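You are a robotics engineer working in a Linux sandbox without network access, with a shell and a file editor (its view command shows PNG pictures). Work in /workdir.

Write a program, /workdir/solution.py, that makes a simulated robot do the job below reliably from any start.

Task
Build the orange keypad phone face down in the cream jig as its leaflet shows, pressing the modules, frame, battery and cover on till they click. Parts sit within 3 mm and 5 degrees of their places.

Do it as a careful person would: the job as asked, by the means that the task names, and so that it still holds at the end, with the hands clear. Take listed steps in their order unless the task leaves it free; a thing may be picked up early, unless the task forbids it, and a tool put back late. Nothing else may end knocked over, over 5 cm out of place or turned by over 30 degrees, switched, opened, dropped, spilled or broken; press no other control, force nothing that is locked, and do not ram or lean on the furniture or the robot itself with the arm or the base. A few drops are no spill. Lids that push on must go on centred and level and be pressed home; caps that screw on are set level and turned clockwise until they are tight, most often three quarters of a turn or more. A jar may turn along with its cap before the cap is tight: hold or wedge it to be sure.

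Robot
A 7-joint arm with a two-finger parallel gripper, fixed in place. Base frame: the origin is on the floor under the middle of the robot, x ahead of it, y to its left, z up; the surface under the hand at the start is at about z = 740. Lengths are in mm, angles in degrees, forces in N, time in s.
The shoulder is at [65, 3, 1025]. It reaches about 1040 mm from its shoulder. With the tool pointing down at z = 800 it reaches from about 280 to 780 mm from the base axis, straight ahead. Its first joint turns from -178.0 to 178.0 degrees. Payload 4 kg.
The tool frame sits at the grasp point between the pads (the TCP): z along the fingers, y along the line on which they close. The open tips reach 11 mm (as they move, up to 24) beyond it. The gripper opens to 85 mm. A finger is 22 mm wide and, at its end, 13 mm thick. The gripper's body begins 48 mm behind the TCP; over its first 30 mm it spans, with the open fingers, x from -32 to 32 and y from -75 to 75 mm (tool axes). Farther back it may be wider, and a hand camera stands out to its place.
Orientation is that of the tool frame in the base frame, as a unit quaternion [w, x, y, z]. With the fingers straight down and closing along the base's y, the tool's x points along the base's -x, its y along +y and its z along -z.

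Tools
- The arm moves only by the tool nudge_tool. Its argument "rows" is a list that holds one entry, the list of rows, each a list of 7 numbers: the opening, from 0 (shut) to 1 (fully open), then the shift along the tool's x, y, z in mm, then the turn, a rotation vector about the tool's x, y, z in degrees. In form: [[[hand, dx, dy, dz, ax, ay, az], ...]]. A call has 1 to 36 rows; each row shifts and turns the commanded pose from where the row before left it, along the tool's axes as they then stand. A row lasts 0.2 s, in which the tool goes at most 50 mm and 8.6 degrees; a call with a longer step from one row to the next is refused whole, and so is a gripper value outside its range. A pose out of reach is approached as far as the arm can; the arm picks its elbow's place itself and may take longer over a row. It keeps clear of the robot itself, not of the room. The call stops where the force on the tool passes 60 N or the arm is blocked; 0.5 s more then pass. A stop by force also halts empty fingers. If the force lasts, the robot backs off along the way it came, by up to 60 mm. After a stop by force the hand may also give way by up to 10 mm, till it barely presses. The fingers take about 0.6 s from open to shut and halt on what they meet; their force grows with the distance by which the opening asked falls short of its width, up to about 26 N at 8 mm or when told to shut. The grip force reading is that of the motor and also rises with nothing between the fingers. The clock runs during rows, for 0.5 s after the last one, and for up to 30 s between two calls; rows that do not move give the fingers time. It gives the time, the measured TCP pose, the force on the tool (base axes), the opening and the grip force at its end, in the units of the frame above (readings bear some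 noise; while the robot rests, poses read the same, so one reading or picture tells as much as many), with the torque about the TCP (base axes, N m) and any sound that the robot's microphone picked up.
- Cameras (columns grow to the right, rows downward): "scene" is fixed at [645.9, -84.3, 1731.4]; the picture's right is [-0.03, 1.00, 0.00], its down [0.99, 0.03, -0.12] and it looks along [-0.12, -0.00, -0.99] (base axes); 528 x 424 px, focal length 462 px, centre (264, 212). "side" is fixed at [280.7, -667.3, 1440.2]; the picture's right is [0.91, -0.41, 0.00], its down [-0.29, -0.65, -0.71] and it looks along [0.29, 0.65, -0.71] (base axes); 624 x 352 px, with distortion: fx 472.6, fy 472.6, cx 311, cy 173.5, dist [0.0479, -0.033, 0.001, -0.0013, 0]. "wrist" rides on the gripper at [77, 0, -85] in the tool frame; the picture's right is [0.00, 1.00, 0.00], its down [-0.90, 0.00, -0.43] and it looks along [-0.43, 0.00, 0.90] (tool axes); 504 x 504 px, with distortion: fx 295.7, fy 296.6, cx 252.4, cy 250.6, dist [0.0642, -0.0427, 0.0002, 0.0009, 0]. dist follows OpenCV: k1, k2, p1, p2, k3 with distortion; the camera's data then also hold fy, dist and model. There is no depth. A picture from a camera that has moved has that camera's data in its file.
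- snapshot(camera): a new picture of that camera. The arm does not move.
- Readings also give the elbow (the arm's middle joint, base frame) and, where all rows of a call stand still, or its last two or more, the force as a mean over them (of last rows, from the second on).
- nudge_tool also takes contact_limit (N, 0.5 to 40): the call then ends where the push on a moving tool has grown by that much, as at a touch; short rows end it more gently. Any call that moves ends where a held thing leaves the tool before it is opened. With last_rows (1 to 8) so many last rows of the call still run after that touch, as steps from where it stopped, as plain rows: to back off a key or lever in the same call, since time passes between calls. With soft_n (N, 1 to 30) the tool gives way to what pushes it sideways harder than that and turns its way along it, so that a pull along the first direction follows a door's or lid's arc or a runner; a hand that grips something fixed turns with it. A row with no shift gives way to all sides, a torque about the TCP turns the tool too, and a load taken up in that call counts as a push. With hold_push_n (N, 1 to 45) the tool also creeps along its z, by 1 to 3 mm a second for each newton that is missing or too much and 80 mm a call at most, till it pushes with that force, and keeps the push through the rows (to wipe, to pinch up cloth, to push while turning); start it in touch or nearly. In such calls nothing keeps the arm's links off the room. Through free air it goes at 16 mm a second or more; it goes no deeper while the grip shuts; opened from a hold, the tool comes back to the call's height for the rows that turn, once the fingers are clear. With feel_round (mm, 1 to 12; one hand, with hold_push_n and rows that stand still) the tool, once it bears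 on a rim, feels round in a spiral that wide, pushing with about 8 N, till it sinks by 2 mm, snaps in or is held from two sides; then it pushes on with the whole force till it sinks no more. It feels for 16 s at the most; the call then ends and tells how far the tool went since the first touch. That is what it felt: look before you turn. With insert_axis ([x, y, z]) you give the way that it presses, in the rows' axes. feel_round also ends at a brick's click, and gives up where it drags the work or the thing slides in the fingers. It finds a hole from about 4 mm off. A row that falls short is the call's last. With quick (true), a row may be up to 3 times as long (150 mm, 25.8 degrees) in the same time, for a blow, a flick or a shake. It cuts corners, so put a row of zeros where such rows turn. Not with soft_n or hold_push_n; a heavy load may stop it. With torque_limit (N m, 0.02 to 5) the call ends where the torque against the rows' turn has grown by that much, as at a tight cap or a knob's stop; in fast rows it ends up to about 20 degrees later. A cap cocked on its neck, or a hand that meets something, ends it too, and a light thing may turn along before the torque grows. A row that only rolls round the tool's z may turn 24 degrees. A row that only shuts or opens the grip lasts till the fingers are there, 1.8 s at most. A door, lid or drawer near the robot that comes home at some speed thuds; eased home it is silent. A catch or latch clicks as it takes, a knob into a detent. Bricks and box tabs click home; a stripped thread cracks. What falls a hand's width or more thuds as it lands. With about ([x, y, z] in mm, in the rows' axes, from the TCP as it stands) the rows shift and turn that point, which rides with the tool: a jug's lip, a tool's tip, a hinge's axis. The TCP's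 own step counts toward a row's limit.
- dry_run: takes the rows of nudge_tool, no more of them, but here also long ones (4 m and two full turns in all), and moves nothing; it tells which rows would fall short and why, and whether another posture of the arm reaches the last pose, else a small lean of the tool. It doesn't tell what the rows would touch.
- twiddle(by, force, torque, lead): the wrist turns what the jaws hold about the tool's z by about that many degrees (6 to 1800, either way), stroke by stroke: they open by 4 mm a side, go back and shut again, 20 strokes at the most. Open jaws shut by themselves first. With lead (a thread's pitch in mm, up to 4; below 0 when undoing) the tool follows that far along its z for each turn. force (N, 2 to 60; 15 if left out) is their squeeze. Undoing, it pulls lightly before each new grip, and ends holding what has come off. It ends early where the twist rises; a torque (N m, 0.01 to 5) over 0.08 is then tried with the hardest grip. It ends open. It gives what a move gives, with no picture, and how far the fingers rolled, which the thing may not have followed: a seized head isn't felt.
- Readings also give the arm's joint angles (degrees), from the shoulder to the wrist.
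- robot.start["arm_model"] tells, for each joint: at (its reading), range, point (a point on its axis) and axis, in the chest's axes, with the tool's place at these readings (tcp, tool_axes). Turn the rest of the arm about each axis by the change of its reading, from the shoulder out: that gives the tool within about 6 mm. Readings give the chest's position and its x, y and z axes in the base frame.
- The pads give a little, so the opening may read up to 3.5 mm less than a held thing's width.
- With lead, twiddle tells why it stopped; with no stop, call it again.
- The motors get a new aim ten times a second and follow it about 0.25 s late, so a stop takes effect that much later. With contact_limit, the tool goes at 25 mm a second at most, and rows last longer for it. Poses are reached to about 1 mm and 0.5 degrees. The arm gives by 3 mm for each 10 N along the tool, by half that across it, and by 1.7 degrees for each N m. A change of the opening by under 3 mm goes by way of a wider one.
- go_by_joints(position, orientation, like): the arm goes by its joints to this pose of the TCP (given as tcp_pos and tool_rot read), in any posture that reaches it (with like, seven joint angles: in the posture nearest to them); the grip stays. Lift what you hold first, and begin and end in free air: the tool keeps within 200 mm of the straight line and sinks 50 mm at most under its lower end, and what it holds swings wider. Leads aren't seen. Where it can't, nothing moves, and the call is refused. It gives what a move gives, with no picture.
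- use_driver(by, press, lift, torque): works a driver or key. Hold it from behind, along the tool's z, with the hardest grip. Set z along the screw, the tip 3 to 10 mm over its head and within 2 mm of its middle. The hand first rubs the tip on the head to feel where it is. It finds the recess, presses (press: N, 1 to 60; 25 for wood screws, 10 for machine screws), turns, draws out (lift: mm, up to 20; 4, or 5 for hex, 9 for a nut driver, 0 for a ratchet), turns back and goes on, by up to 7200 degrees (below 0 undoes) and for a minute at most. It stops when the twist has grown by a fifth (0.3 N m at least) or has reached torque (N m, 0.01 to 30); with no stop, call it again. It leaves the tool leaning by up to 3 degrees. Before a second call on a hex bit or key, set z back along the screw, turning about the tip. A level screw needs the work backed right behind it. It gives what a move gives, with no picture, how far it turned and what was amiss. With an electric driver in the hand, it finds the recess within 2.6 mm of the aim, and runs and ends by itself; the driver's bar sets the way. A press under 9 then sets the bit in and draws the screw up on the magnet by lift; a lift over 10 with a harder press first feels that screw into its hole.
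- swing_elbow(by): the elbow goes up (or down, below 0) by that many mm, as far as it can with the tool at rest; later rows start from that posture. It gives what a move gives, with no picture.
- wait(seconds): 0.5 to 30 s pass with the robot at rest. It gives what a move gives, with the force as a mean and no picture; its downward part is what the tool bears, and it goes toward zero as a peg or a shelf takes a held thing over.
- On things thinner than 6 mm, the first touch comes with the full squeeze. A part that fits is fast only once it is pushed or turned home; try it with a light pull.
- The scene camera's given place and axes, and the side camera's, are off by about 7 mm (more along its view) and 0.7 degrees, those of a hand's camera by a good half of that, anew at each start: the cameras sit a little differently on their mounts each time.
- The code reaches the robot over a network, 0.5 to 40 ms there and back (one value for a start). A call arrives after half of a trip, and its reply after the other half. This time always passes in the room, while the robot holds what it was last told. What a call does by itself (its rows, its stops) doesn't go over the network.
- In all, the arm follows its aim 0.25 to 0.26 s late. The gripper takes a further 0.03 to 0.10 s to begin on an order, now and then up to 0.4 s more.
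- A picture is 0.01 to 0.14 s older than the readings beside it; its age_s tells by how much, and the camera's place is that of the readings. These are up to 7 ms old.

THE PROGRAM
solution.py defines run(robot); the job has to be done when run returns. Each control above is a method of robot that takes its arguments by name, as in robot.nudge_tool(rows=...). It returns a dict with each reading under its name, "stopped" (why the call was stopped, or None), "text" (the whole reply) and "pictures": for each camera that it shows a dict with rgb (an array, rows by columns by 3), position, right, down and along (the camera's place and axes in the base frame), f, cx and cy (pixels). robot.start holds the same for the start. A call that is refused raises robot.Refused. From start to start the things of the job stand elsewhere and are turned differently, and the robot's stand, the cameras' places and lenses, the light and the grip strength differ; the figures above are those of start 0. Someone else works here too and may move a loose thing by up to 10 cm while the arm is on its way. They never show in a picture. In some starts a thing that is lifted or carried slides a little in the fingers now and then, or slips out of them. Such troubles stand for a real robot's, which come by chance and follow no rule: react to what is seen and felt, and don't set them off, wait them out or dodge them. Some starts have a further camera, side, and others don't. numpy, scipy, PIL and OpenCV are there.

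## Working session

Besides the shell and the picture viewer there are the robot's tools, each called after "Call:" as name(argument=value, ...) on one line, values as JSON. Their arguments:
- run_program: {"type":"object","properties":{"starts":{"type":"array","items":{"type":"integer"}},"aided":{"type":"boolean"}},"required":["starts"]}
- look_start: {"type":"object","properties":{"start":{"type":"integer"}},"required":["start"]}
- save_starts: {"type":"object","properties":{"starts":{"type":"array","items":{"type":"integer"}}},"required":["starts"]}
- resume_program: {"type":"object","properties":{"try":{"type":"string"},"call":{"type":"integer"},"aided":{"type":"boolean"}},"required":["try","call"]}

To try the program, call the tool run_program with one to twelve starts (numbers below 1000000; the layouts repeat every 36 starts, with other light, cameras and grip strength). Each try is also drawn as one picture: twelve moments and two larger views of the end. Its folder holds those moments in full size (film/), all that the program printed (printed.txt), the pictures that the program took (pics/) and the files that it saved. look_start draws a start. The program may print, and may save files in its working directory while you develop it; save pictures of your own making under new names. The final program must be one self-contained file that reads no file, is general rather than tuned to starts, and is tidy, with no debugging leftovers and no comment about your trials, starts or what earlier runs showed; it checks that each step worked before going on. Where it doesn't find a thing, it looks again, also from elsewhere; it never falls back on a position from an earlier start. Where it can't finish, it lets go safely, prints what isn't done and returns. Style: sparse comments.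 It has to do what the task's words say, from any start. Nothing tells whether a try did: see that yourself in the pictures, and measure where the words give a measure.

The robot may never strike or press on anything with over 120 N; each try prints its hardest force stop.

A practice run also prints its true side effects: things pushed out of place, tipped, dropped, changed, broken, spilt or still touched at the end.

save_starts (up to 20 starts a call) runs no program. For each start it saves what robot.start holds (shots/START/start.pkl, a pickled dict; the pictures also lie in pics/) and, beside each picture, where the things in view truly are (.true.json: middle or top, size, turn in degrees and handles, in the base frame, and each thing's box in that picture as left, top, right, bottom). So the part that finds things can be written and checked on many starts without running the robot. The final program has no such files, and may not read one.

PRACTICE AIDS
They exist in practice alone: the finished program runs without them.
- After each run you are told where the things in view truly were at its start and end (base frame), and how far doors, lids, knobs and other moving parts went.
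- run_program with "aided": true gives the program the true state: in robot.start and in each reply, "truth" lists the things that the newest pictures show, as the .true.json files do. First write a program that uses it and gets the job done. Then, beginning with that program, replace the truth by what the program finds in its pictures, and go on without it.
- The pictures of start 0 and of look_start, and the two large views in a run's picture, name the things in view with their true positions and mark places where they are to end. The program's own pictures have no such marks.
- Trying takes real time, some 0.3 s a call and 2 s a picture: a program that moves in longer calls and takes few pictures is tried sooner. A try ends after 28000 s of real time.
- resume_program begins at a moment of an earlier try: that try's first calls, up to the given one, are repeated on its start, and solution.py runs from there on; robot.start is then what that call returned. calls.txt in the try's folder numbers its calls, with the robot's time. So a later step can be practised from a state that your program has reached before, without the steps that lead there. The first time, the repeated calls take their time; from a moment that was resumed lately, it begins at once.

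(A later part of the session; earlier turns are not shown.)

View /workdir/runs/003_start1/pics/000_wrist.png

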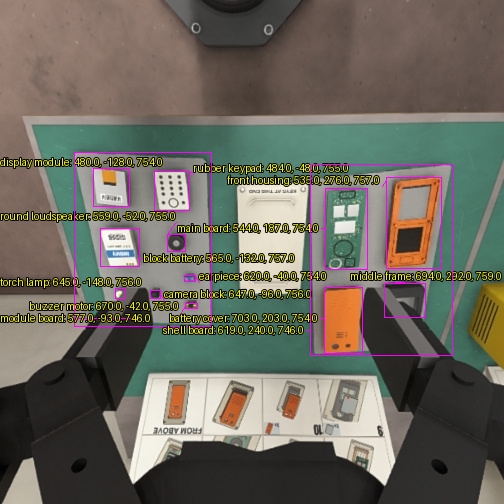

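View /workdir/v/m2.png

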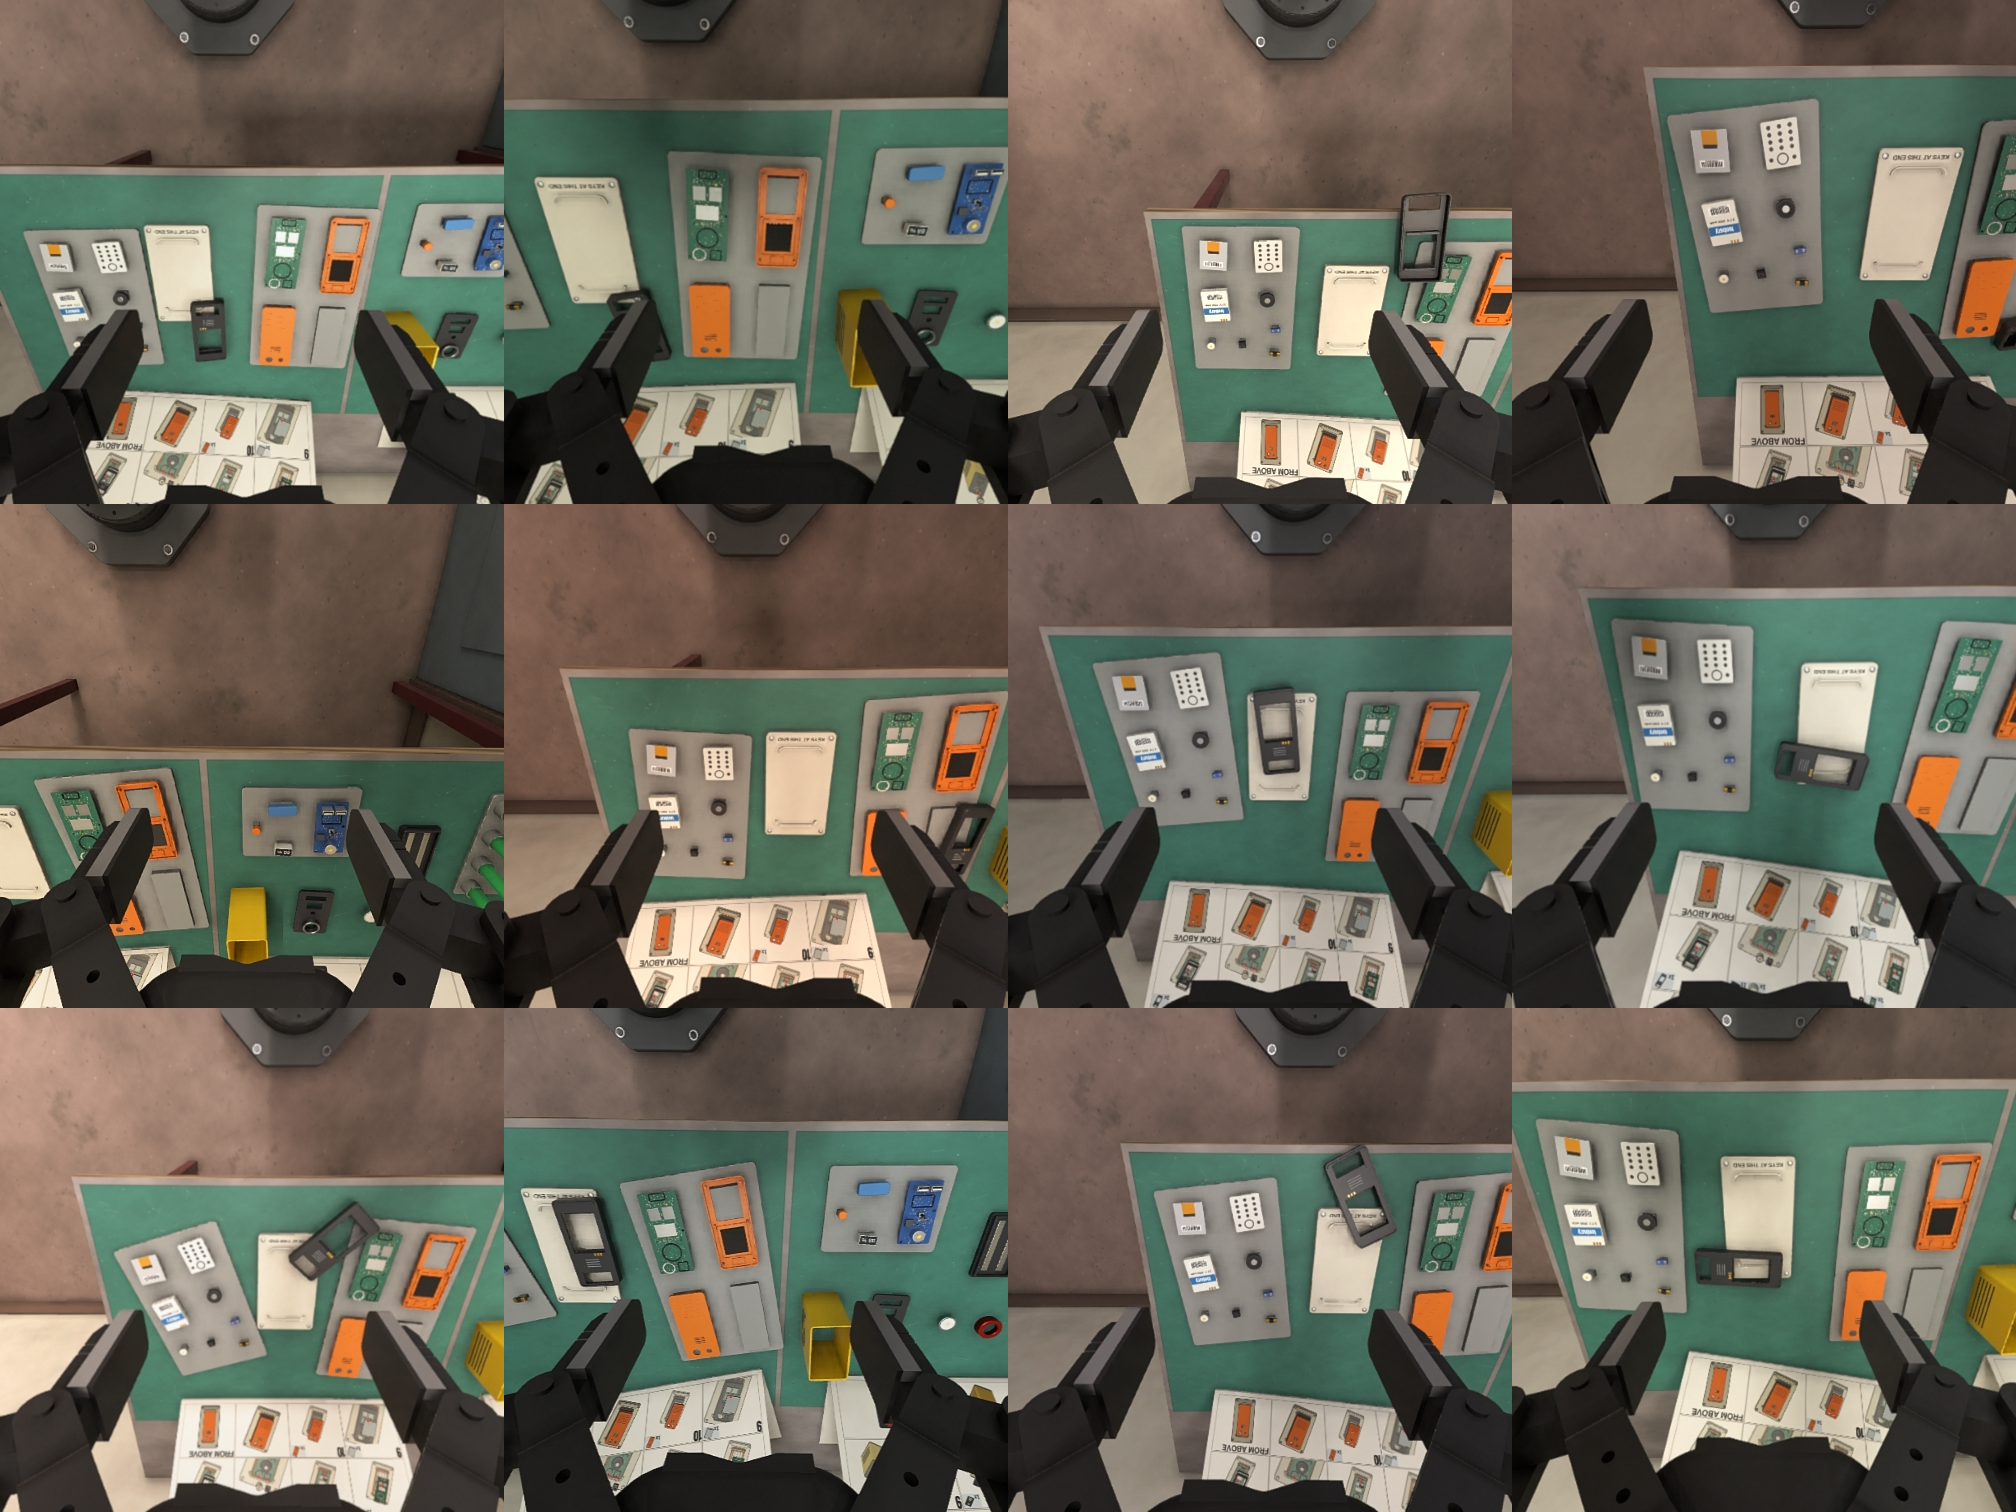

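```bash
cd /workdir; cat > base.py <<'E'
import math, pickle
import numpy as np
import cv2
from scipy.spatial.transform import Rotation as Rot

def quat_R(q):
    return Rot.from_quat([q[1], q[2], q[3], q[0]]).as_matrix()
def Rz(a):
    return Rot.from_euler('z', a, degrees=True).as_matrix()
DOWN = np.diag([-1.0, 1.0, -1.0])
CAMP = np.array([77.0, 0, -85.0])

class Arm:
    def __init__(s, robot):
        s.robot = robot; s.r = robot.start; s.hand = min(1.0, s.r['width'] / 85); s.n = 0; s.log=[]
    @property
    def p(s): return np.array(s.r['tcp_pos'], float)
    @property
    def R(s): return quat_R(s.r['tool_rot'])
    def rows(s, p, R, step=40, turn=8, hand=None):
        p0, R0 = s.p, s.R
        rv = Rot.from_matrix(R0.T @ R).as_rotvec()
        n = max(1, math.ceil(np.linalg.norm(p - p0) / step), math.ceil(np.degrees(np.linalg.norm(rv)) / turn))
        out = []
        for i in range(n):
            Ri = R0 @ Rot.from_rotvec(rv * i / n).as_matrix()
            out.append([s.hand if hand is None else hand, *(Ri.T @ (p - p0) / n), *np.degrees(rv / n)])
        return [[float(v) for v in r] for r in out]
    def nudge(s, rows, **k):
        s.r = s.robot.nudge_tool(rows=[rows], **k); s.hand = rows[-1][0]
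        return s.r
    def go(s, p, R, **k):
        rows = s.rows(np.array(p, float), R, **k)
        for i in range(0, len(rows), 36):
            s.nudge(rows[i:i + 36])
        return s.r
    def snap(s, name, cam='wrist'):
        r = s.robot.snapshot(camera=cam)
        pickle.dump(dict(r), open(name + '.pkl', 'wb'))
        return r
E
python3 - <<'E'
import pickle,numpy as np
d=pickle.load(open('/workdir/shots/0/start.pkl','rb'))
def ray(c,u,v):
    p=d['pictures'][c]; r=p['along']+p['right']*(u-p['cx'])/p['f']+p['down']*(v-p['cy'])/p['f']; return p['position'],r
for uv in [(152,336),(353,367)]:
    o,r=ray('scene',*uv); print(o+r*(740-o[2])/r[2])
for uv in [(370+140/5,540/5),(370+612/5,1215/5)]:
    o,r=ray('side',*uv); print(o+r*(740-o[2])/r[2])
# top right corner by triangulation is unavailable; use the foot
o,r=ray('side',370+1055/5,1100/5); print(o+r*(740-o[2])/r[2])
o,r=ray('side',624,115)
for z in [850,900,950,1000]: print(o+r*(z-o[2])/r[2])
E
```

```text
[ 798.23978234 -314.99075661  740.        ]
[850.10976454 106.22727596 740.        ]
[849.40181973  92.97523065 740.        ]
[ 794.7023859  -325.66696954  740.        ]
[ 984.55166698 -350.68769537  740.        ]
[1164.3159422  -231.08945328  850.        ]
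[1089.4586106  -268.04392183  900.        ]
[1014.601279   -304.99839037  950.        ]
[ 939.7439474  -341.95285892 1000.        ]
```

```bash
cd /workdir; cat base.py > solution.py; cat >> solution.py <<'E'

def run(robot):
    a = Arm(robot)
    for t in robot.start.get('truth', []): print(t)
    b0 = np.array([795., -322, 740]); b1 = np.array([850., 98, 740])
    e = (b1 - b0) / np.linalg.norm(b1 - b0)
    out = np.array([e[1], -e[0], 0])
    up = out * math.cos(math.radians(50)) + np.array([0, 0, 1]) * math.sin(math.radians(50))
    nrm = np.cross(up, e)
    if nrm[2] < 0: nrm = -nrm
    print(nrm)
    yaw = math.degrees(math.atan2(out[1], out[0]))
    R = Rz(yaw) @ Rot.from_euler('y', -30, degrees=True).as_matrix() @ DOWN
    k = 0
    for v in (250, 160, 70):
        for u in ((60, 160, 260, 360) if v != 160 else (360, 260, 160, 60)):
            tgt = b0 + e * u + up * v
            cam = tgt + nrm * 175
            p = cam - R @ CAMP
            r = a.go(p, R)
            print(k, p.round(1), r['tcp_pos'], r['tool_rot'], r['stopped'], list(r['pictures']))
            a.snap('leaf%d' % k); k += 1
    print(r['text'])
E
```

```text
(no output)
```

Call:
run_program(starts=[0], aided=true)

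```text
start 0: the program ran to its end; ended at 20 s after 24 calls; force stops 0; side effects: none; picture: runs/004_start0/film.png
truly, at the start (base frame, mm): front housing middle [508.0, 110.0, 757.0], turned -82.0 degrees; rubber keypad middle [484.0, -231.0, 755.0], turned -91.0 degrees; display module middle [478.0, -310.0, 754.0], turned -98.0 degrees; earpiece middle [619.0, -225.0, 754.0], turned -89.0 degrees; main board middle [521.0, 21.0, 754.0], turned -84.0 degrees; round loudspeaker middle [558.0, -236.0, 755.0], turned -94.0 degrees; camera block middle [645.0, -282.0, 756.0], turned -88.0 degrees; torch lamp middle [642.0, -334.0, 756.0], turned -94.0 degrees; buzzer motor middle [669.0, -229.0, 755.0], turned -99.0 degrees; middle frame middle [592.0, -94.0, 757.0], turned -38.0 degrees; block battery middle [563.0, -316.0, 757.0], turned -90.0 degrees; battery cover middle [679.0, 43.0, 754.0], turned -82.0 degrees; shell board middle [594.0, 77.0, 746.0], turned -82.0 degrees; module board middle [576.0, -277.0, 746.0], turned -94.0 degrees; push button middle [505.0, 255.0, 757.0], turned -90.0 degrees
truly, at the end (base frame, mm): front housing middle [508.0, 110.0, 757.0], turned -82.0 degrees; rubber keypad middle [484.0, -231.0, 755.0], turned -91.0 degrees; display module middle [478.0, -310.0, 754.0], turned -98.0 degrees; earpiece middle [619.0, -225.0, 754.0], turned -89.0 degrees; main board middle [521.0, 21.0, 754.0], turned -84.0 degrees; round loudspeaker middle [558.0, -236.0, 755.0], turned -94.0 degrees; camera block middle [645.0, -282.0, 756.0], turned -88.0 degrees; torch lamp middle [642.0, -334.0, 756.0], turned -94.0 degrees; buzzer motor middle [669.0, -229.0, 755.0], turned -99.0 degrees; middle frame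 middle [592.0, -94.0, 757.0], turned -38.0 degrees; block battery middle [563.0, -316.0, 757.0], turned -90.0 degrees; battery cover middle [679.0, 43.0, 754.0], turned -82.0 degrees; keypad phone leaflet middle [912.0, -124.0, 873.0], turned -97.0 degrees; power bank sleeve middle [685.0, 245.0, 781.0], turned -87.0 degrees; shell board middle [594.0, 77.0, 746.0], turned -82.0 degrees; port cover middle [685.0, 350.0, 747.0], turned -93.0 degrees
lt': 0, 'foot_top_z': [752.0, 760.0]}
{'name': 'buzzer motor', 'centre': [669.0, -229.0, 755.0], 'size': [18.0, 7.0, 5.0], 'yaw': -99.0, 'tilt': 0, 'foot_top_z': [752.0, 757.0]}
{'name': 'middle frame', 'centre': [592.0, -94.0, 757.0], 'size': [56.0, 128.0, 14.0], 'yaw': -38.0, 'tilt': 4, 'foot_top_z': [748.0, 765.0]}
{'name': 'block battery', 'centre': [563.0, -316.0, 757.0], 'size': [40.0, 56.0, 9.0], 'yaw': -90.0, 'tilt': 0, 'foot_top_z': [752.0, 761.0]}
{'name': 'battery cover', 'centre': [679.0, 43.0, 754.0], 'size': [56.0, 128.0, 4.0], 'yaw': -82.0, 'tilt': 0, 'foot_top_z': [751.0, 756.0]}
{'name': 'shell board', 'centre': [594.0, 77.0, 746.0], 'size': [180.0, 312.0, 12.0], 'yaw': -82.0, 'tilt': 0, 'foot_top_z': [740.0, 752.0]}
{'name': 'module board', 'centre': [576.0, -277.0, 746.0], 'size': [170.0, 272.0, 12.0], 'yaw': -94.0, 'tilt': 0, 'foot_top_z': [740.0, 752.0]}
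{'name': 'push button', 'centre': [505.0, 255.0, 757.0], 'size': [12.0, 12.0, 10.0], 'yaw': -90.0, 'tilt': 0, 'foot_top_z': [752.0, 762.0]}
[-0.75955946  0.09946612  0.64278761]
0 [ 937.5 -280.1 1008.9] [786.9, -208.8, 1027.7] [0.179, 0.044, 0.983, -0.011] None []
1 [ 950.4 -181.  1008.9] [792.2, -207.6, 1026.6] [0.179, 0.044, 0.983, -0.011] None []
2 [ 963.4  -81.8 1008.9] [809.3, -194.9, 1024.6] [0.19, 0.049, 0.98, -0.012] None []
3 [ 976.4   17.3 1008.9] [855.0, -131.5, 1019.3] [0.214, 0.055, 0.975, -0.013] None []
4 [919.1  24.8 939.9] [919.3, 23.2, 939.7] [0.259, 0.063, 0.964, -0.018] None []
5 [906.1 -74.3 939.9] [907.8, -74.8, 938.2] [0.259, 0.064, 0.964, -0.018] None []
6 [ 893.1 -173.5  939.9] [892.8, -174.7, 939.2] [0.259, 0.063, 0.964, -0.018] None []
7 [ 880.1 -272.6  939.9] [887.3, -208.8, 939.4] [0.259, 0.063, 0.964, -0.018] None []
8 [ 822.7 -265.1  871. ] [822.3, -264.6, 869.6] [0.26, 0.063, 0.963, -0.018] None []
9 [ 835.7 -166.   871. ] [834.7, -167.1, 871.4] [0.257, 0.062, 0.964, -0.015] None []
10 [848.7 -66.8 871. ] [847.6, -66.7, 872.5] [0.257, 0.062, 0.964, -0.016] None []
11 [861.7  32.3 871. ] [863.4, 33.6, 869.6] [0.26, 0.063, 0.963, -0.019] None []
clock: 19.6
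tcp_pos: [863.4, 33.6, 869.6]
tool_rot: [0.26, 0.063, 0.963, -0.019]
wrist_force: [0.4, -0.6, -0.2]
torque: [0.02, 0.01, 0.02]
width: 84.9
grasp_force: 0.1
joint angles: [160.6, -80.0, 91.2, 54.1, 102.1, 72.9, 135.2]
elbow: [452.5, -126.1, 1101.8]
joints allow a turn about the tool's z of: [320.0, -40.0]
chest position: [0.1, -0.1, 1024.8]
chest axes: [[1.0, 0.0, 0.0], [0.0, 1.0, 0.0], [0.0, 0.0, 1.0]]
```

```bash
cd /workdir; ls runs/004_start0 runs/004_start0/pics; cat runs/004_start0/calls.txt | head; python3 -c "
import pickle
from PIL import Image
m=Image.new('RGB',(504*4,400*3))
for k in range(12):
    d=pickle.load(open(f'runs/004_start0/leaf{k}.pkl','rb'))
    m.paste(Image.fromarray(d['pictures']['wrist']['rgb'][:400]).rotate(180),((k%4)*504,(k//4)*400))
m.save('v/m.png'); print(d.keys())
"
```

```text
runs/004_start0:
calls.txt
film
film.png
leaf0.pkl
leaf1.pkl
leaf10.pkl
leaf11.pkl
leaf2.pkl
leaf3.pkl
leaf4.pkl
leaf5.pkl
leaf6.pkl
leaf7.pkl
leaf8.pkl
leaf9.pkl
pics
printed.txt
solution.py

runs/004_start0/pics:
000_scene.json
000_scene.png
000_side.json
000_side.png
000_wrist.json
000_wrist.png
002_wrist.json
002_wrist.png
004_wrist.json
004_wrist.png
006_wrist.json
006_wrist.png
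009_wrist.json
009_wrist.png
011_wrist.json
011_wrist.png
013_wrist.json
013_wrist.png
016_wrist.json
016_wrist.png
018_wrist.json
018_wrist.png
020_wrist.json
020_wrist.png
023_wrist.json
023_wrist.png
025_wrist.json
025_wrist.png
027_wrist.json
027_wrist.png
1 3.2 s nudge_tool
2 3.2 s snapshot
3 4.0 s nudge_tool
4 4.0 s snapshot
5 4.9 s nudge_tool
6 4.9 s snapshot
7 6.0 s nudge_tool
8 6.0 s snapshot
9 8.1 s nudge_tool
10 8.1 s snapshot
dict_keys(['stopped', 'text', 'taken', 'truth', 'pictures'])
```

View /workdir/v/m.png

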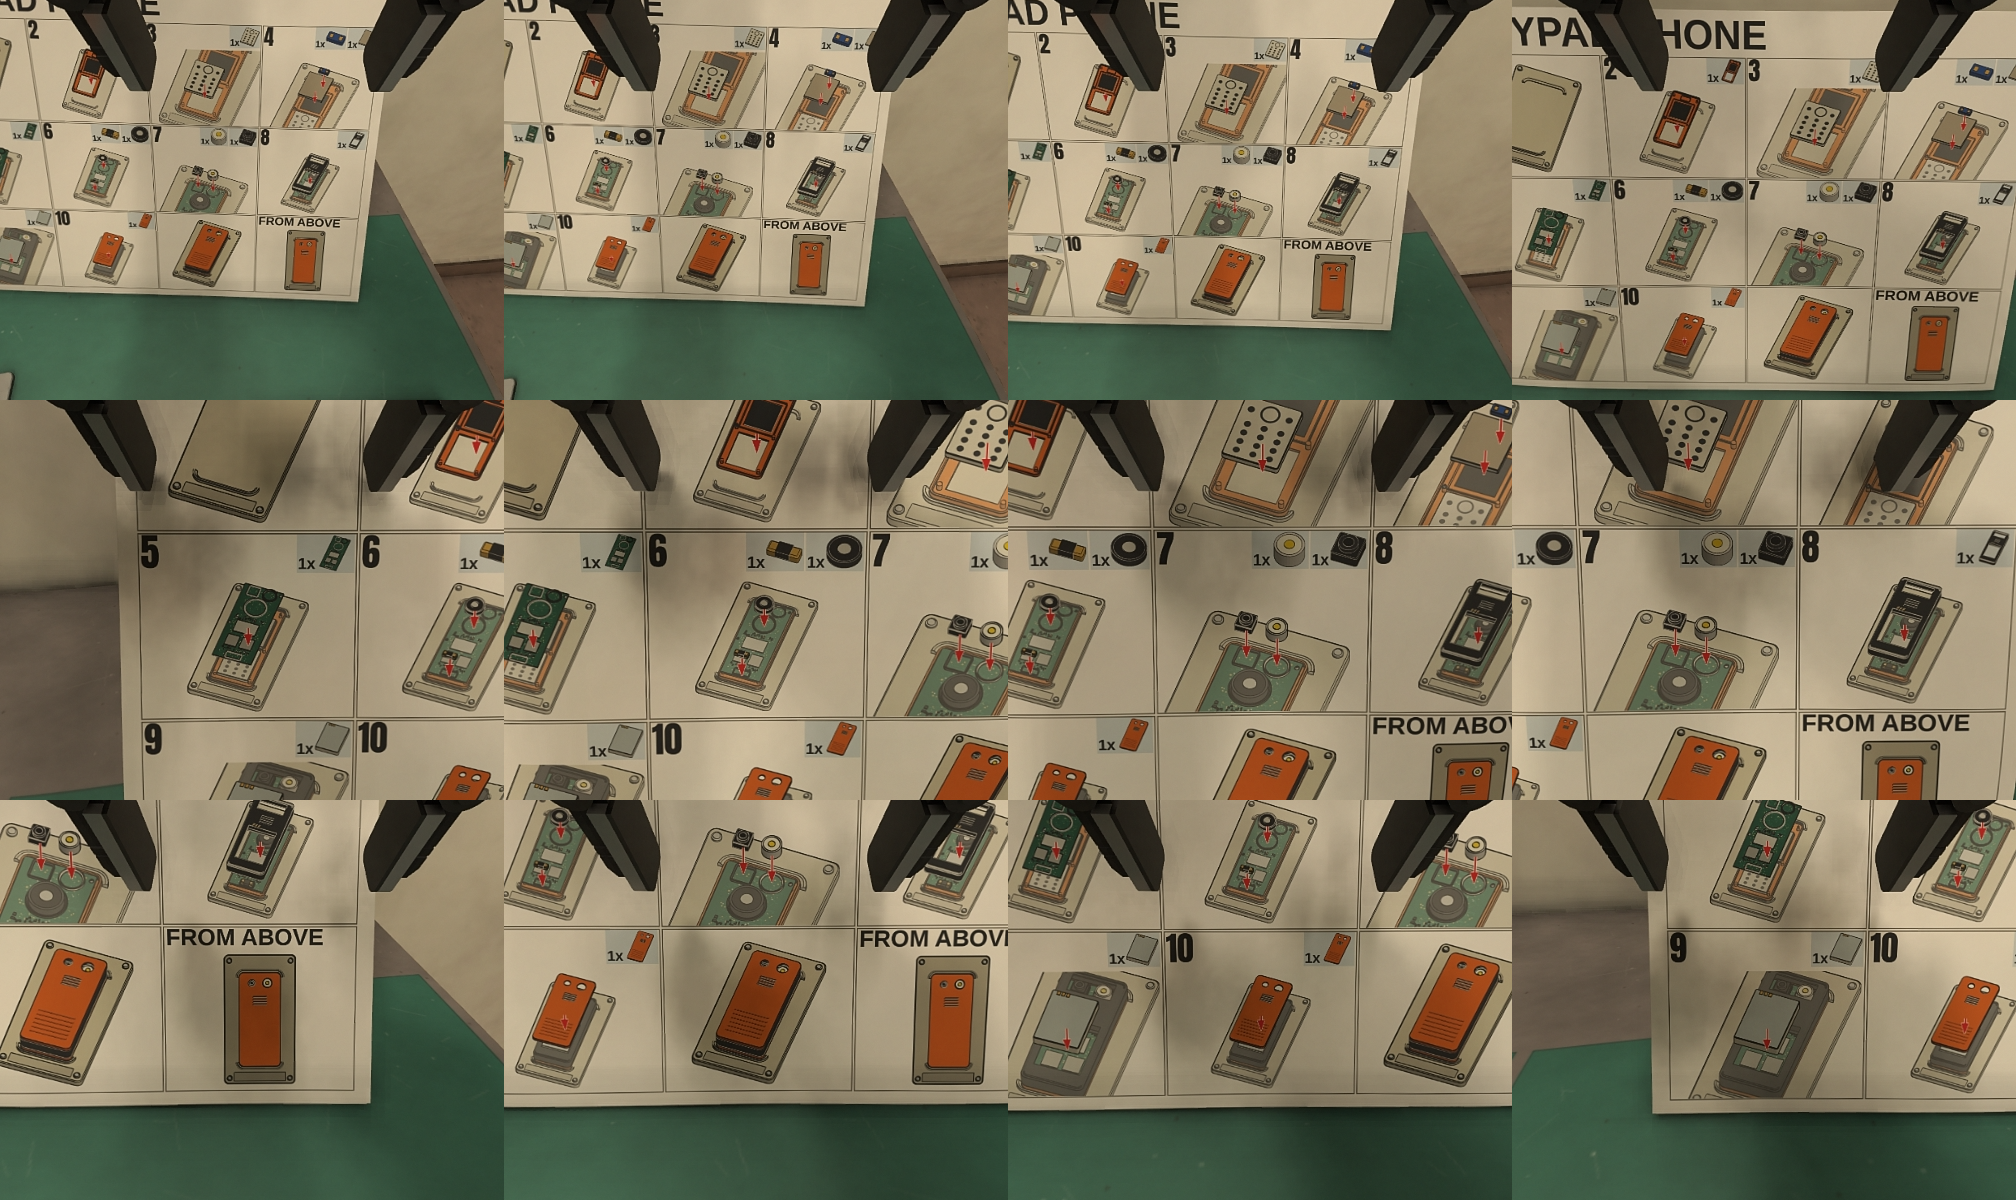

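```bash
cd /workdir; python3 -c "
from PIL import Image
m=Image.open('v/m.png')
bx=[(1610,50,1750,180),(1750,50,1890,180),(1880,50,2016,180),(1140,400,1370,530),(1370,400,1512,530),(170,560,330,720),(670,560,830,720),(1160,580,1370,720),(1820,560,1980,720),(1660,960,1870,1100),(1880,960,2016,1090),(200,940,320,1090)]
o=Image.new('RGB',(2000,1500),'white')
for i,b in enumerate(bx):
    c=m.crop(b); s=500/max(c.size); o.paste(c.resize((int(c.size[0]*s),int(c.size[1]*s)),Image.LANCZOS),((i%4)*500,(i//4)*500))
o.save('v/o.png')
"
```

```text
(no output)
```

View /workdir/v/o.png

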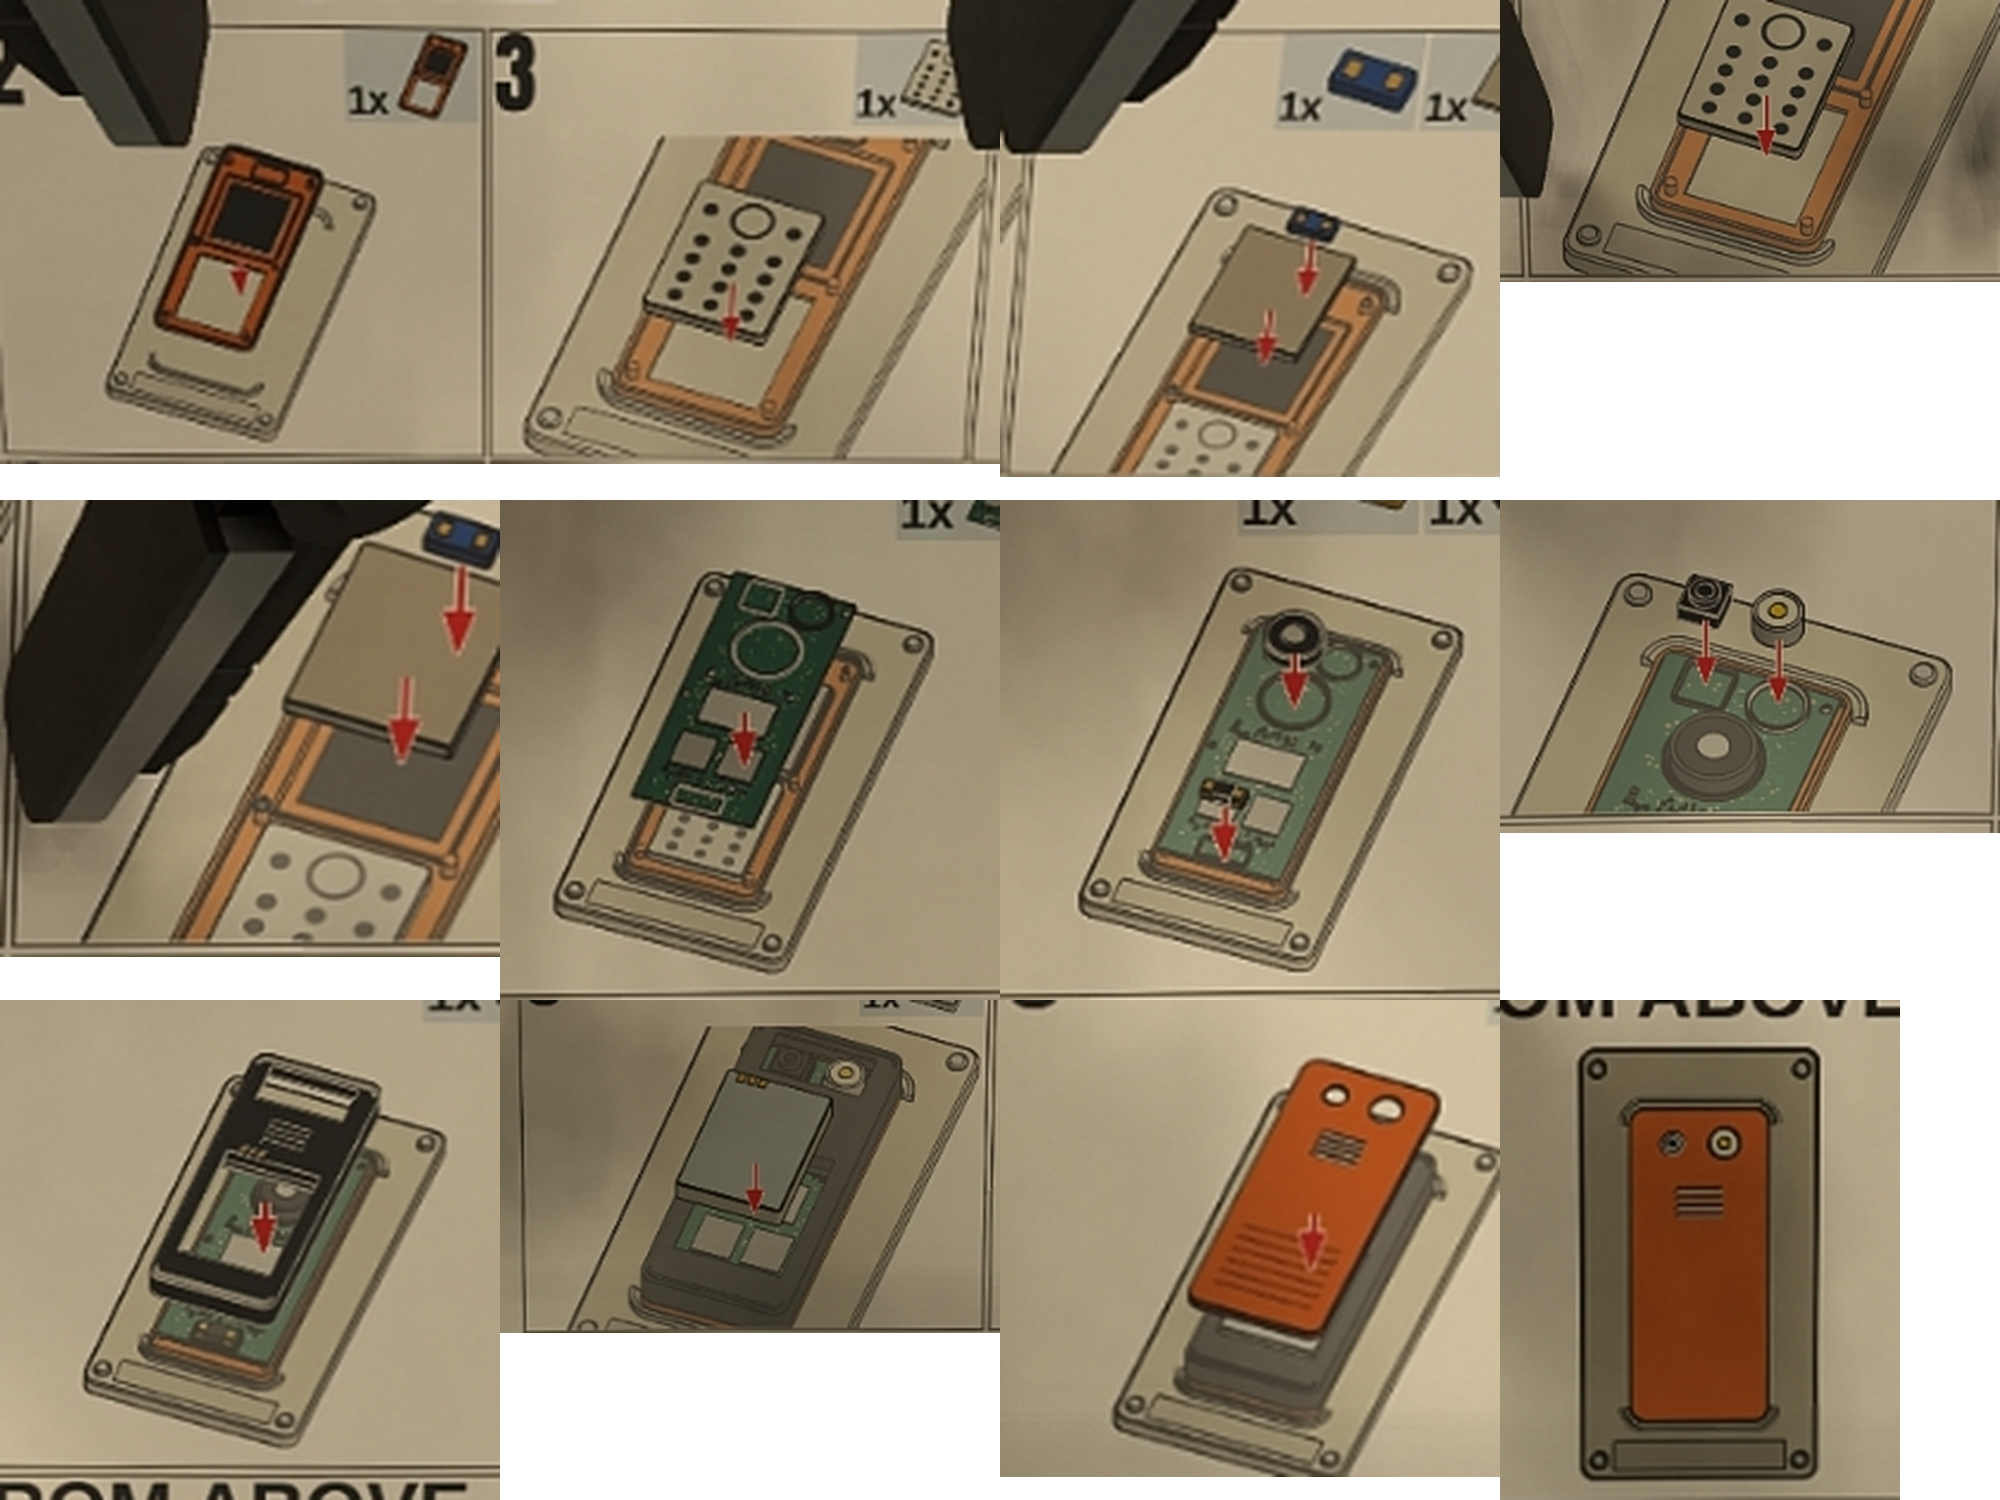

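```bash
cd /workdir; python3 - <<'E'
s=open('base.py').read()
s=s.replace("pickle.dump(dict(r), open(name + '.pkl', 'wb'))","d = dict(r); d['arm'] = {k: v for k, v in s.r.items() if k != 'pictures'}\n        pickle.dump(d, open(name + '.pkl', 'wb'))")
open('base.py','w').write(s)
E
cat base.py > solution.py; cat >> solution.py <<'E'

CAMAX = np.array([-0.43, 0, 0.903])
def run(robot):
    a = Arm(robot)
    T = {t['name']: np.array(t['centre']) for t in robot.start['truth']}
    jig = np.array([565., 70, 746])
    k = 0
    def view(name, tgt, yaw, tilt, dist, up=0.0):
        R = Rz(yaw) @ Rot.from_euler('y', tilt, degrees=True).as_matrix() @ DOWN
        d = CAMAX + up * np.array([0.903, 0, 0.43]); d /= np.linalg.norm(d)
        cam = tgt - R @ d * dist
        p = cam - R @ CAMP
        p[2] = max(p[2], 800)
        r = a.go(p, R)
        r = a.nudge([[1, 0, 0, 0, 0, 0, 0]])
        print(name, p.round(1), r['tcp_pos'], r['tool_rot'], r['stopped'], r['joint angles'])
        a.snap(name)
    tg = {'jig': jig, 'housing': T['front housing'], 'board': T['main board'], 'cover': T['battery cover'], 'frame': T['middle frame'],
          'm1': np.array([482., -88, 755]), 'm2': np.array([562., -92, 755]), 'm3': np.array([645., -45, 755]), 'm4': np.array([646., -122, 755])}
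    for n, t in tg.items():
        view(n + '_a', t, 0, 0, 165, 0.2)
        view(n + '_b', t, 0, 18, 160, 0.12)
    for n, t in reversed(tg.items()):
        view(n + '_c', t, 90, 0, 150, 0.1)
    view('mid', jig, 0, 0, 300, 0.1)
    for n, t in tg.items():
        view(n + '_d', t, -35, -15, 160, 0.0)
E
```

```text
(no output)
```

Call:
run_program(starts=[1], aided=true)

```text
start 1: the program ran to its end; ended at 80 s after 111 calls; force stops 0; side effects: none; picture: runs/005_start1/film.png
truly, at the start (base frame, mm): front housing middle [535.0, 276.0, 757.0], turned -84.0 degrees; rubber keypad middle [484.0, -48.0, 755.0], turned -90.0 degrees; display module middle [480.0, -128.0, 754.0], turned -97.0 degrees; earpiece middle [620.0, -40.0, 754.0], turned -88.0 degrees; main board middle [544.0, 187.0, 754.0], turned -86.0 degrees; round loudspeaker middle [559.0, -52.0, 755.0], turned -93.0 degrees; camera block middle [647.0, -96.0, 756.0], turned -87.0 degrees; torch lamp middle [645.0, -148.0, 756.0], turned -93.0 degrees; buzzer motor middle [670.0, -42.0, 755.0], turned -98.0 degrees; middle frame middle [694.0, 292.0, 759.0], turned -84.0 degrees; block battery middle [565.0, -132.0, 757.0], turned -89.0 degrees; battery cover middle [703.0, 203.0, 754.0], turned -84.0 degrees; module board middle [577.0, -93.0, 746.0], turned -93.0 degrees; shell board middle [619.0, 240.0, 746.0], turned -84.0 degrees
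truly, at the end (base frame, mm): front housing middle [535.0, 276.0, 757.0], turned -84.0 degrees; rubber keypad middle [484.0, -48.0, 755.0], turned -90.0 degrees; display module middle [480.0, -128.0, 754.0], turned -97.0 degrees; earpiece middle [620.0, -40.0, 754.0], turned -88.0 degrees; main board middle [544.0, 187.0, 754.0], turned -86.0 degrees; round loudspeaker middle [559.0, -52.0, 755.0], turned -93.0 degrees; camera block middle [647.0, -96.0, 756.0], turned -87.0 degrees; torch lamp middle [645.0, -148.0, 756.0], turned -93.0 degrees; buzzer motor middle [670.0, -42.0, 755.0], turned -98.0 degrees; middle frame middle [694.0, 292.0, 759.0], turned -84.0 degrees; block battery middle [565.0, -132.0, 757.0], turned -89.0 degrees; battery cover middle [703.0, 203.0, 754.0], turned -84.0 degrees; module board middle [577.0, -93.0, 746.0], turned -93.0 degrees; keypad phone leaflet middle [928.0, 73.0, 873.0], turned -91.0 degrees; shell board middle [619.0, 240.0, 746.0], turned -84.0 degrees
 23.4, 95.5, 111.7, 175.2]
m4_c [646.  -95.7 811.2] [686.2, -120.4, 813.8] [-0.117, -0.022, 0.993, -0.003] None [-19.8, 85.5, -99.0, 26.8, 95.0, 111.5, 175.4]
m3_c [645.  -18.7 811.2] [684.0, -118.2, 812.7] [-0.113, -0.035, 0.993, -0.003] None [-21.0, 85.7, -99.2, 30.0, 94.6, 111.3, 174.8]
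m2_c [562.  -65.7 811.2] [679.8, -115.7, 813.0] [-0.109, -0.063, 0.992, -0.005] None [-22.4, 85.8, -99.3, 34.2, 94.1, 111.1, 175.2]
m1_c [482.  -61.7 811.2] [660.1, -112.7, 812.2] [-0.1, -0.124, 0.987, -0.001] None [-26.5, 87.9, -104.3, 45.5, 96.5, 112.9, 175.4]
frame_c [694.  318.3 815.2] [659.8, -104.4, 812.4] [-0.1, -0.135, 0.986, -0.002] None [-26.1, 87.9, -104.0, 46.3, 96.1, 112.9, 175.4]
cover_c [703.  229.3 810.2] [660.2, -100.4, 812.1] [-0.097, -0.142, 0.985, -0.003] None [-26.1, 87.9, -103.9, 47.1, 95.9, 112.6, 175.4]
board_c [544.  213.3 810.2] [638.7, -44.8, 810.9] [-0.082, -0.25, 0.965, -0.002] None [-25.9, 89.6, -106.0, 59.9, 94.8, 112.9, 175.1]
housing_c [535.  302.3 813.2] [596.3, 83.7, 812.3] [-0.053, -0.433, 0.9, -0.001] None [-17.1, 94.6, -114.1, 75.0, 98.3, 117.2, 175.4]
jig_c [565.   96.3 802.2] [596.0, 84.6, 812.3] [-0.053, -0.437, 0.898, -0.002] None [-18.0, 92.3, -109.9, 75.0, 94.6, 113.8, 175.5]
mid [540.6  70.  943.3] [542.2, 70.8, 942.8] [0.003, 0.0, 1.0, 0.0] None [-29.6, 65.3, -96.1, 85.9, 65.8, 97.1, 120.8]
jig_d [558.9  74.3 805.6] [557.8, 72.3, 806.5] [0.123, 0.3, 0.945, -0.038] None [-25.3, 69.3, -79.2, 103.4, 85.9, 80.4, 68.1]
housing_d [528.9 280.3 816.6] [528.4, 284.3, 814.6] [0.124, 0.298, 0.946, -0.041] None [4.8, 70.1, -76.1, 87.5, 81.6, 86.3, 55.7]
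board_d [537.9 191.3 813.6] [539.8, 187.2, 811.9] [0.124, 0.297, 0.946, -0.038] None [-9.2, 69.2, -78.1, 97.7, 83.5, 83.7, 58.8]
cover_d [696.9 207.3 813.6] [697.3, 209.3, 816.5] [0.124, 0.297, 0.946, -0.038] None [-0.1, 74.8, -74.3, 60.5, 84.0, 85.0, 86.4]
frame_d [687.9 296.3 818.6] [686.1, 296.3, 818.2] [0.126, 0.297, 0.946, -0.04] None [11.6, 76.4, -73.7, 50.2, 84.3, 87.9, 85.1]
m1_d [475.9 -83.7 814.6] [472.9, -83.3, 813.7] [0.126, 0.301, 0.944, -0.042] None [-52.7, 65.9, -83.5, 122.0, 87.6, 75.8, 75.3]
m2_d [555.9 -87.7 814.6] [553.6, -88.2, 814.2] [0.121, 0.297, 0.947, -0.037] None [-47.8, 69.3, -81.9, 106.3, 86.9, 77.2, 86.8]
m3_d [638.9 -40.7 814.6] [638.8, -39.0, 812.4] [0.125, 0.298, 0.946, -0.038] None [-35.0, 72.1, -79.2, 89.5, 86.9, 79.2, 91.0]
m4_d [ 639.9 -117.7  814.6] [643.1, -120.2, 818.8] [0.125, 0.298, 0.945, -0.041] None [-43.0, 71.9, -79.5, 87.1, 86.2, 77.8, 101.2]
```

```bash
cd /workdir; head -22 runs/005_start1/printed.txt; python3 -c "
import pickle
from PIL import Image
ns=['jig','housing','board','cover','frame','m1','m2','m3','m4']
for s in 'abd':
  m=Image.new('RGB',(756*3,504*3))
  for k,n in enumerate(ns):
    d=pickle.load(open(f'runs/005_start1/{n}_{s}.pkl','rb'))
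    m.paste(Image.fromarray(d['pictures']['wrist']['rgb'][20:356]).resize((756,504),Image.LANCZOS),((k%3)*756,(k//3)*504))
  m.save(f'v/m{s}.png')
"
```

```text
jig_a [601.7  70.  821. ] [603.4, 69.0, 822.0] [0.0, 0.0, 1.0, 0.0] None [-16.7, 54.4, -46.4, 81.1, 41.7, 62.3, 142.8]
jig_b [610.2  70.  801.4] [608.8, 70.4, 799.0] [-0.157, 0.001, 0.988, -0.001] None [-9.7, 67.8, -44.9, 54.4, 35.3, 87.9, 153.9]
housing_a [571.7 276.  832. ] [570.6, 276.4, 833.3] [-0.001, 0.001, 1.0, 0.001] None [7.3, 56.2, -44.9, 72.2, 39.4, 66.9, 125.8]
housing_b [580.2 276.  812.4] [580.4, 276.5, 812.3] [-0.156, -0.002, 0.988, -0.001] None [11.1, 70.5, -45.8, 43.9, 32.1, 91.3, 139.7]
board_a [580.7 187.  829. ] [580.6, 188.5, 827.6] [0.001, -0.001, 1.0, 0.001] None [-3.1, 53.9, -44.9, 79.5, 39.8, 62.8, 132.0]
board_b [589.2 187.  809.4] [589.7, 186.2, 811.7] [-0.158, 0.003, 0.987, 0.002] None [0.9, 67.4, -45.2, 52.6, 32.1, 88.1, 144.5]
cover_a [739.7 203.  829. ] [740.1, 202.5, 828.1] [0.002, -0.002, 1.0, 0.0] None [10.0, 73.7, -40.6, 24.1, 38.8, 87.5, 154.7]
cover_b [748.2 203.  809.4] [740.8, 202.9, 824.1] [-0.026, -0.001, 1.0, -0.001] None [15.2, 80.7, -39.8, 4.4, 38.5, 98.8, 162.0]
frame_a [730.7 292.  834. ] [731.0, 271.0, 833.2] [-0.004, -0.002, 1.0, 0.001] None [21.6, 80.9, -38.6, 1.5, 38.1, 98.3, 157.6]
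frame_b [739.2 292.  814.4] [730.8, 271.1, 832.3] [-0.004, -0.001, 1.0, 0.001] None [21.5, 80.8, -38.6, 1.9, 38.1, 98.0, 157.4]
m1_a [518.7 -88.  830. ] [518.9, -89.6, 829.1] [-0.003, -0.001, 1.0, 0.001] None [-38.4, 45.2, -44.4, 98.2, 38.1, 53.2, 158.6]
m1_b [527.2 -88.  810.4] [525.4, -85.8, 810.8] [-0.153, -0.001, 0.988, -0.001] None [-29.4, 56.6, -41.1, 77.9, 33.8, 76.8, 163.6]
m2_a [598.7 -92.  830. ] [600.3, -92.4, 829.7] [-0.001, 0.002, 1.0, 0.0] None [-32.1, 52.5, -42.9, 80.6, 37.7, 61.8, 162.2]
m2_b [607.2 -92.  810.4] [606.8, -92.4, 811.5] [-0.156, 0.001, 0.988, -0.001] None [-22.4, 65.4, -39.3, 54.0, 34.3, 88.8, 170.1]
m3_a [681.7 -45.  830. ] [681.7, -44.2, 829.6] [-0.002, 0.001, 1.0, 0.001] None [-20.6, 60.3, -41.0, 60.2, 36.8, 71.4, 163.6]
m3_b [690.2 -45.  810.4] [689.5, -46.7, 810.2] [-0.154, 0.0, 0.988, 0.002] None [-8.3, 85.4, -98.0, 13.1, 95.0, 113.9, 174.9]
m4_a [ 682.7 -122.   830. ] [682.6, -120.5, 830.6] [-0.003, -0.002, 1.0, 0.001] None [-33.7, 83.6, -97.9, 56.1, 88.8, 100.4, 157.2]
m4_b [ 691.2 -122.   810.4] [687.9, -122.8, 813.6] [-0.121, 0.0, 0.993, -0.002] None [-18.7, 85.4, -99.0, 23.4, 95.5, 111.7, 175.2]
m4_c [646.  -95.7 811.2] [686.2, -120.4, 813.8] [-0.117, -0.022, 0.993, -0.003] None [-19.8, 85.5, -99.0, 26.8, 95.0, 111.5, 175.4]
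m3_c [645.  -18.7 811.2] [684.0, -118.2, 812.7] [-0.113, -0.035, 0.993, -0.003] None [-21.0, 85.7, -99.2, 30.0, 94.6, 111.3, 174.8]
m2_c [562.  -65.7 811.2] [679.8, -115.7, 813.0] [-0.109, -0.063, 0.992, -0.005] None [-22.4, 85.8, -99.3, 34.2, 94.1, 111.1, 175.2]
m1_c [482.  -61.7 811.2] [660.1, -112.7, 812.2] [-0.1, -0.124, 0.987, -0.001] None [-26.5, 87.9, -104.3, 45.5, 96.5, 112.9, 175.4]
```

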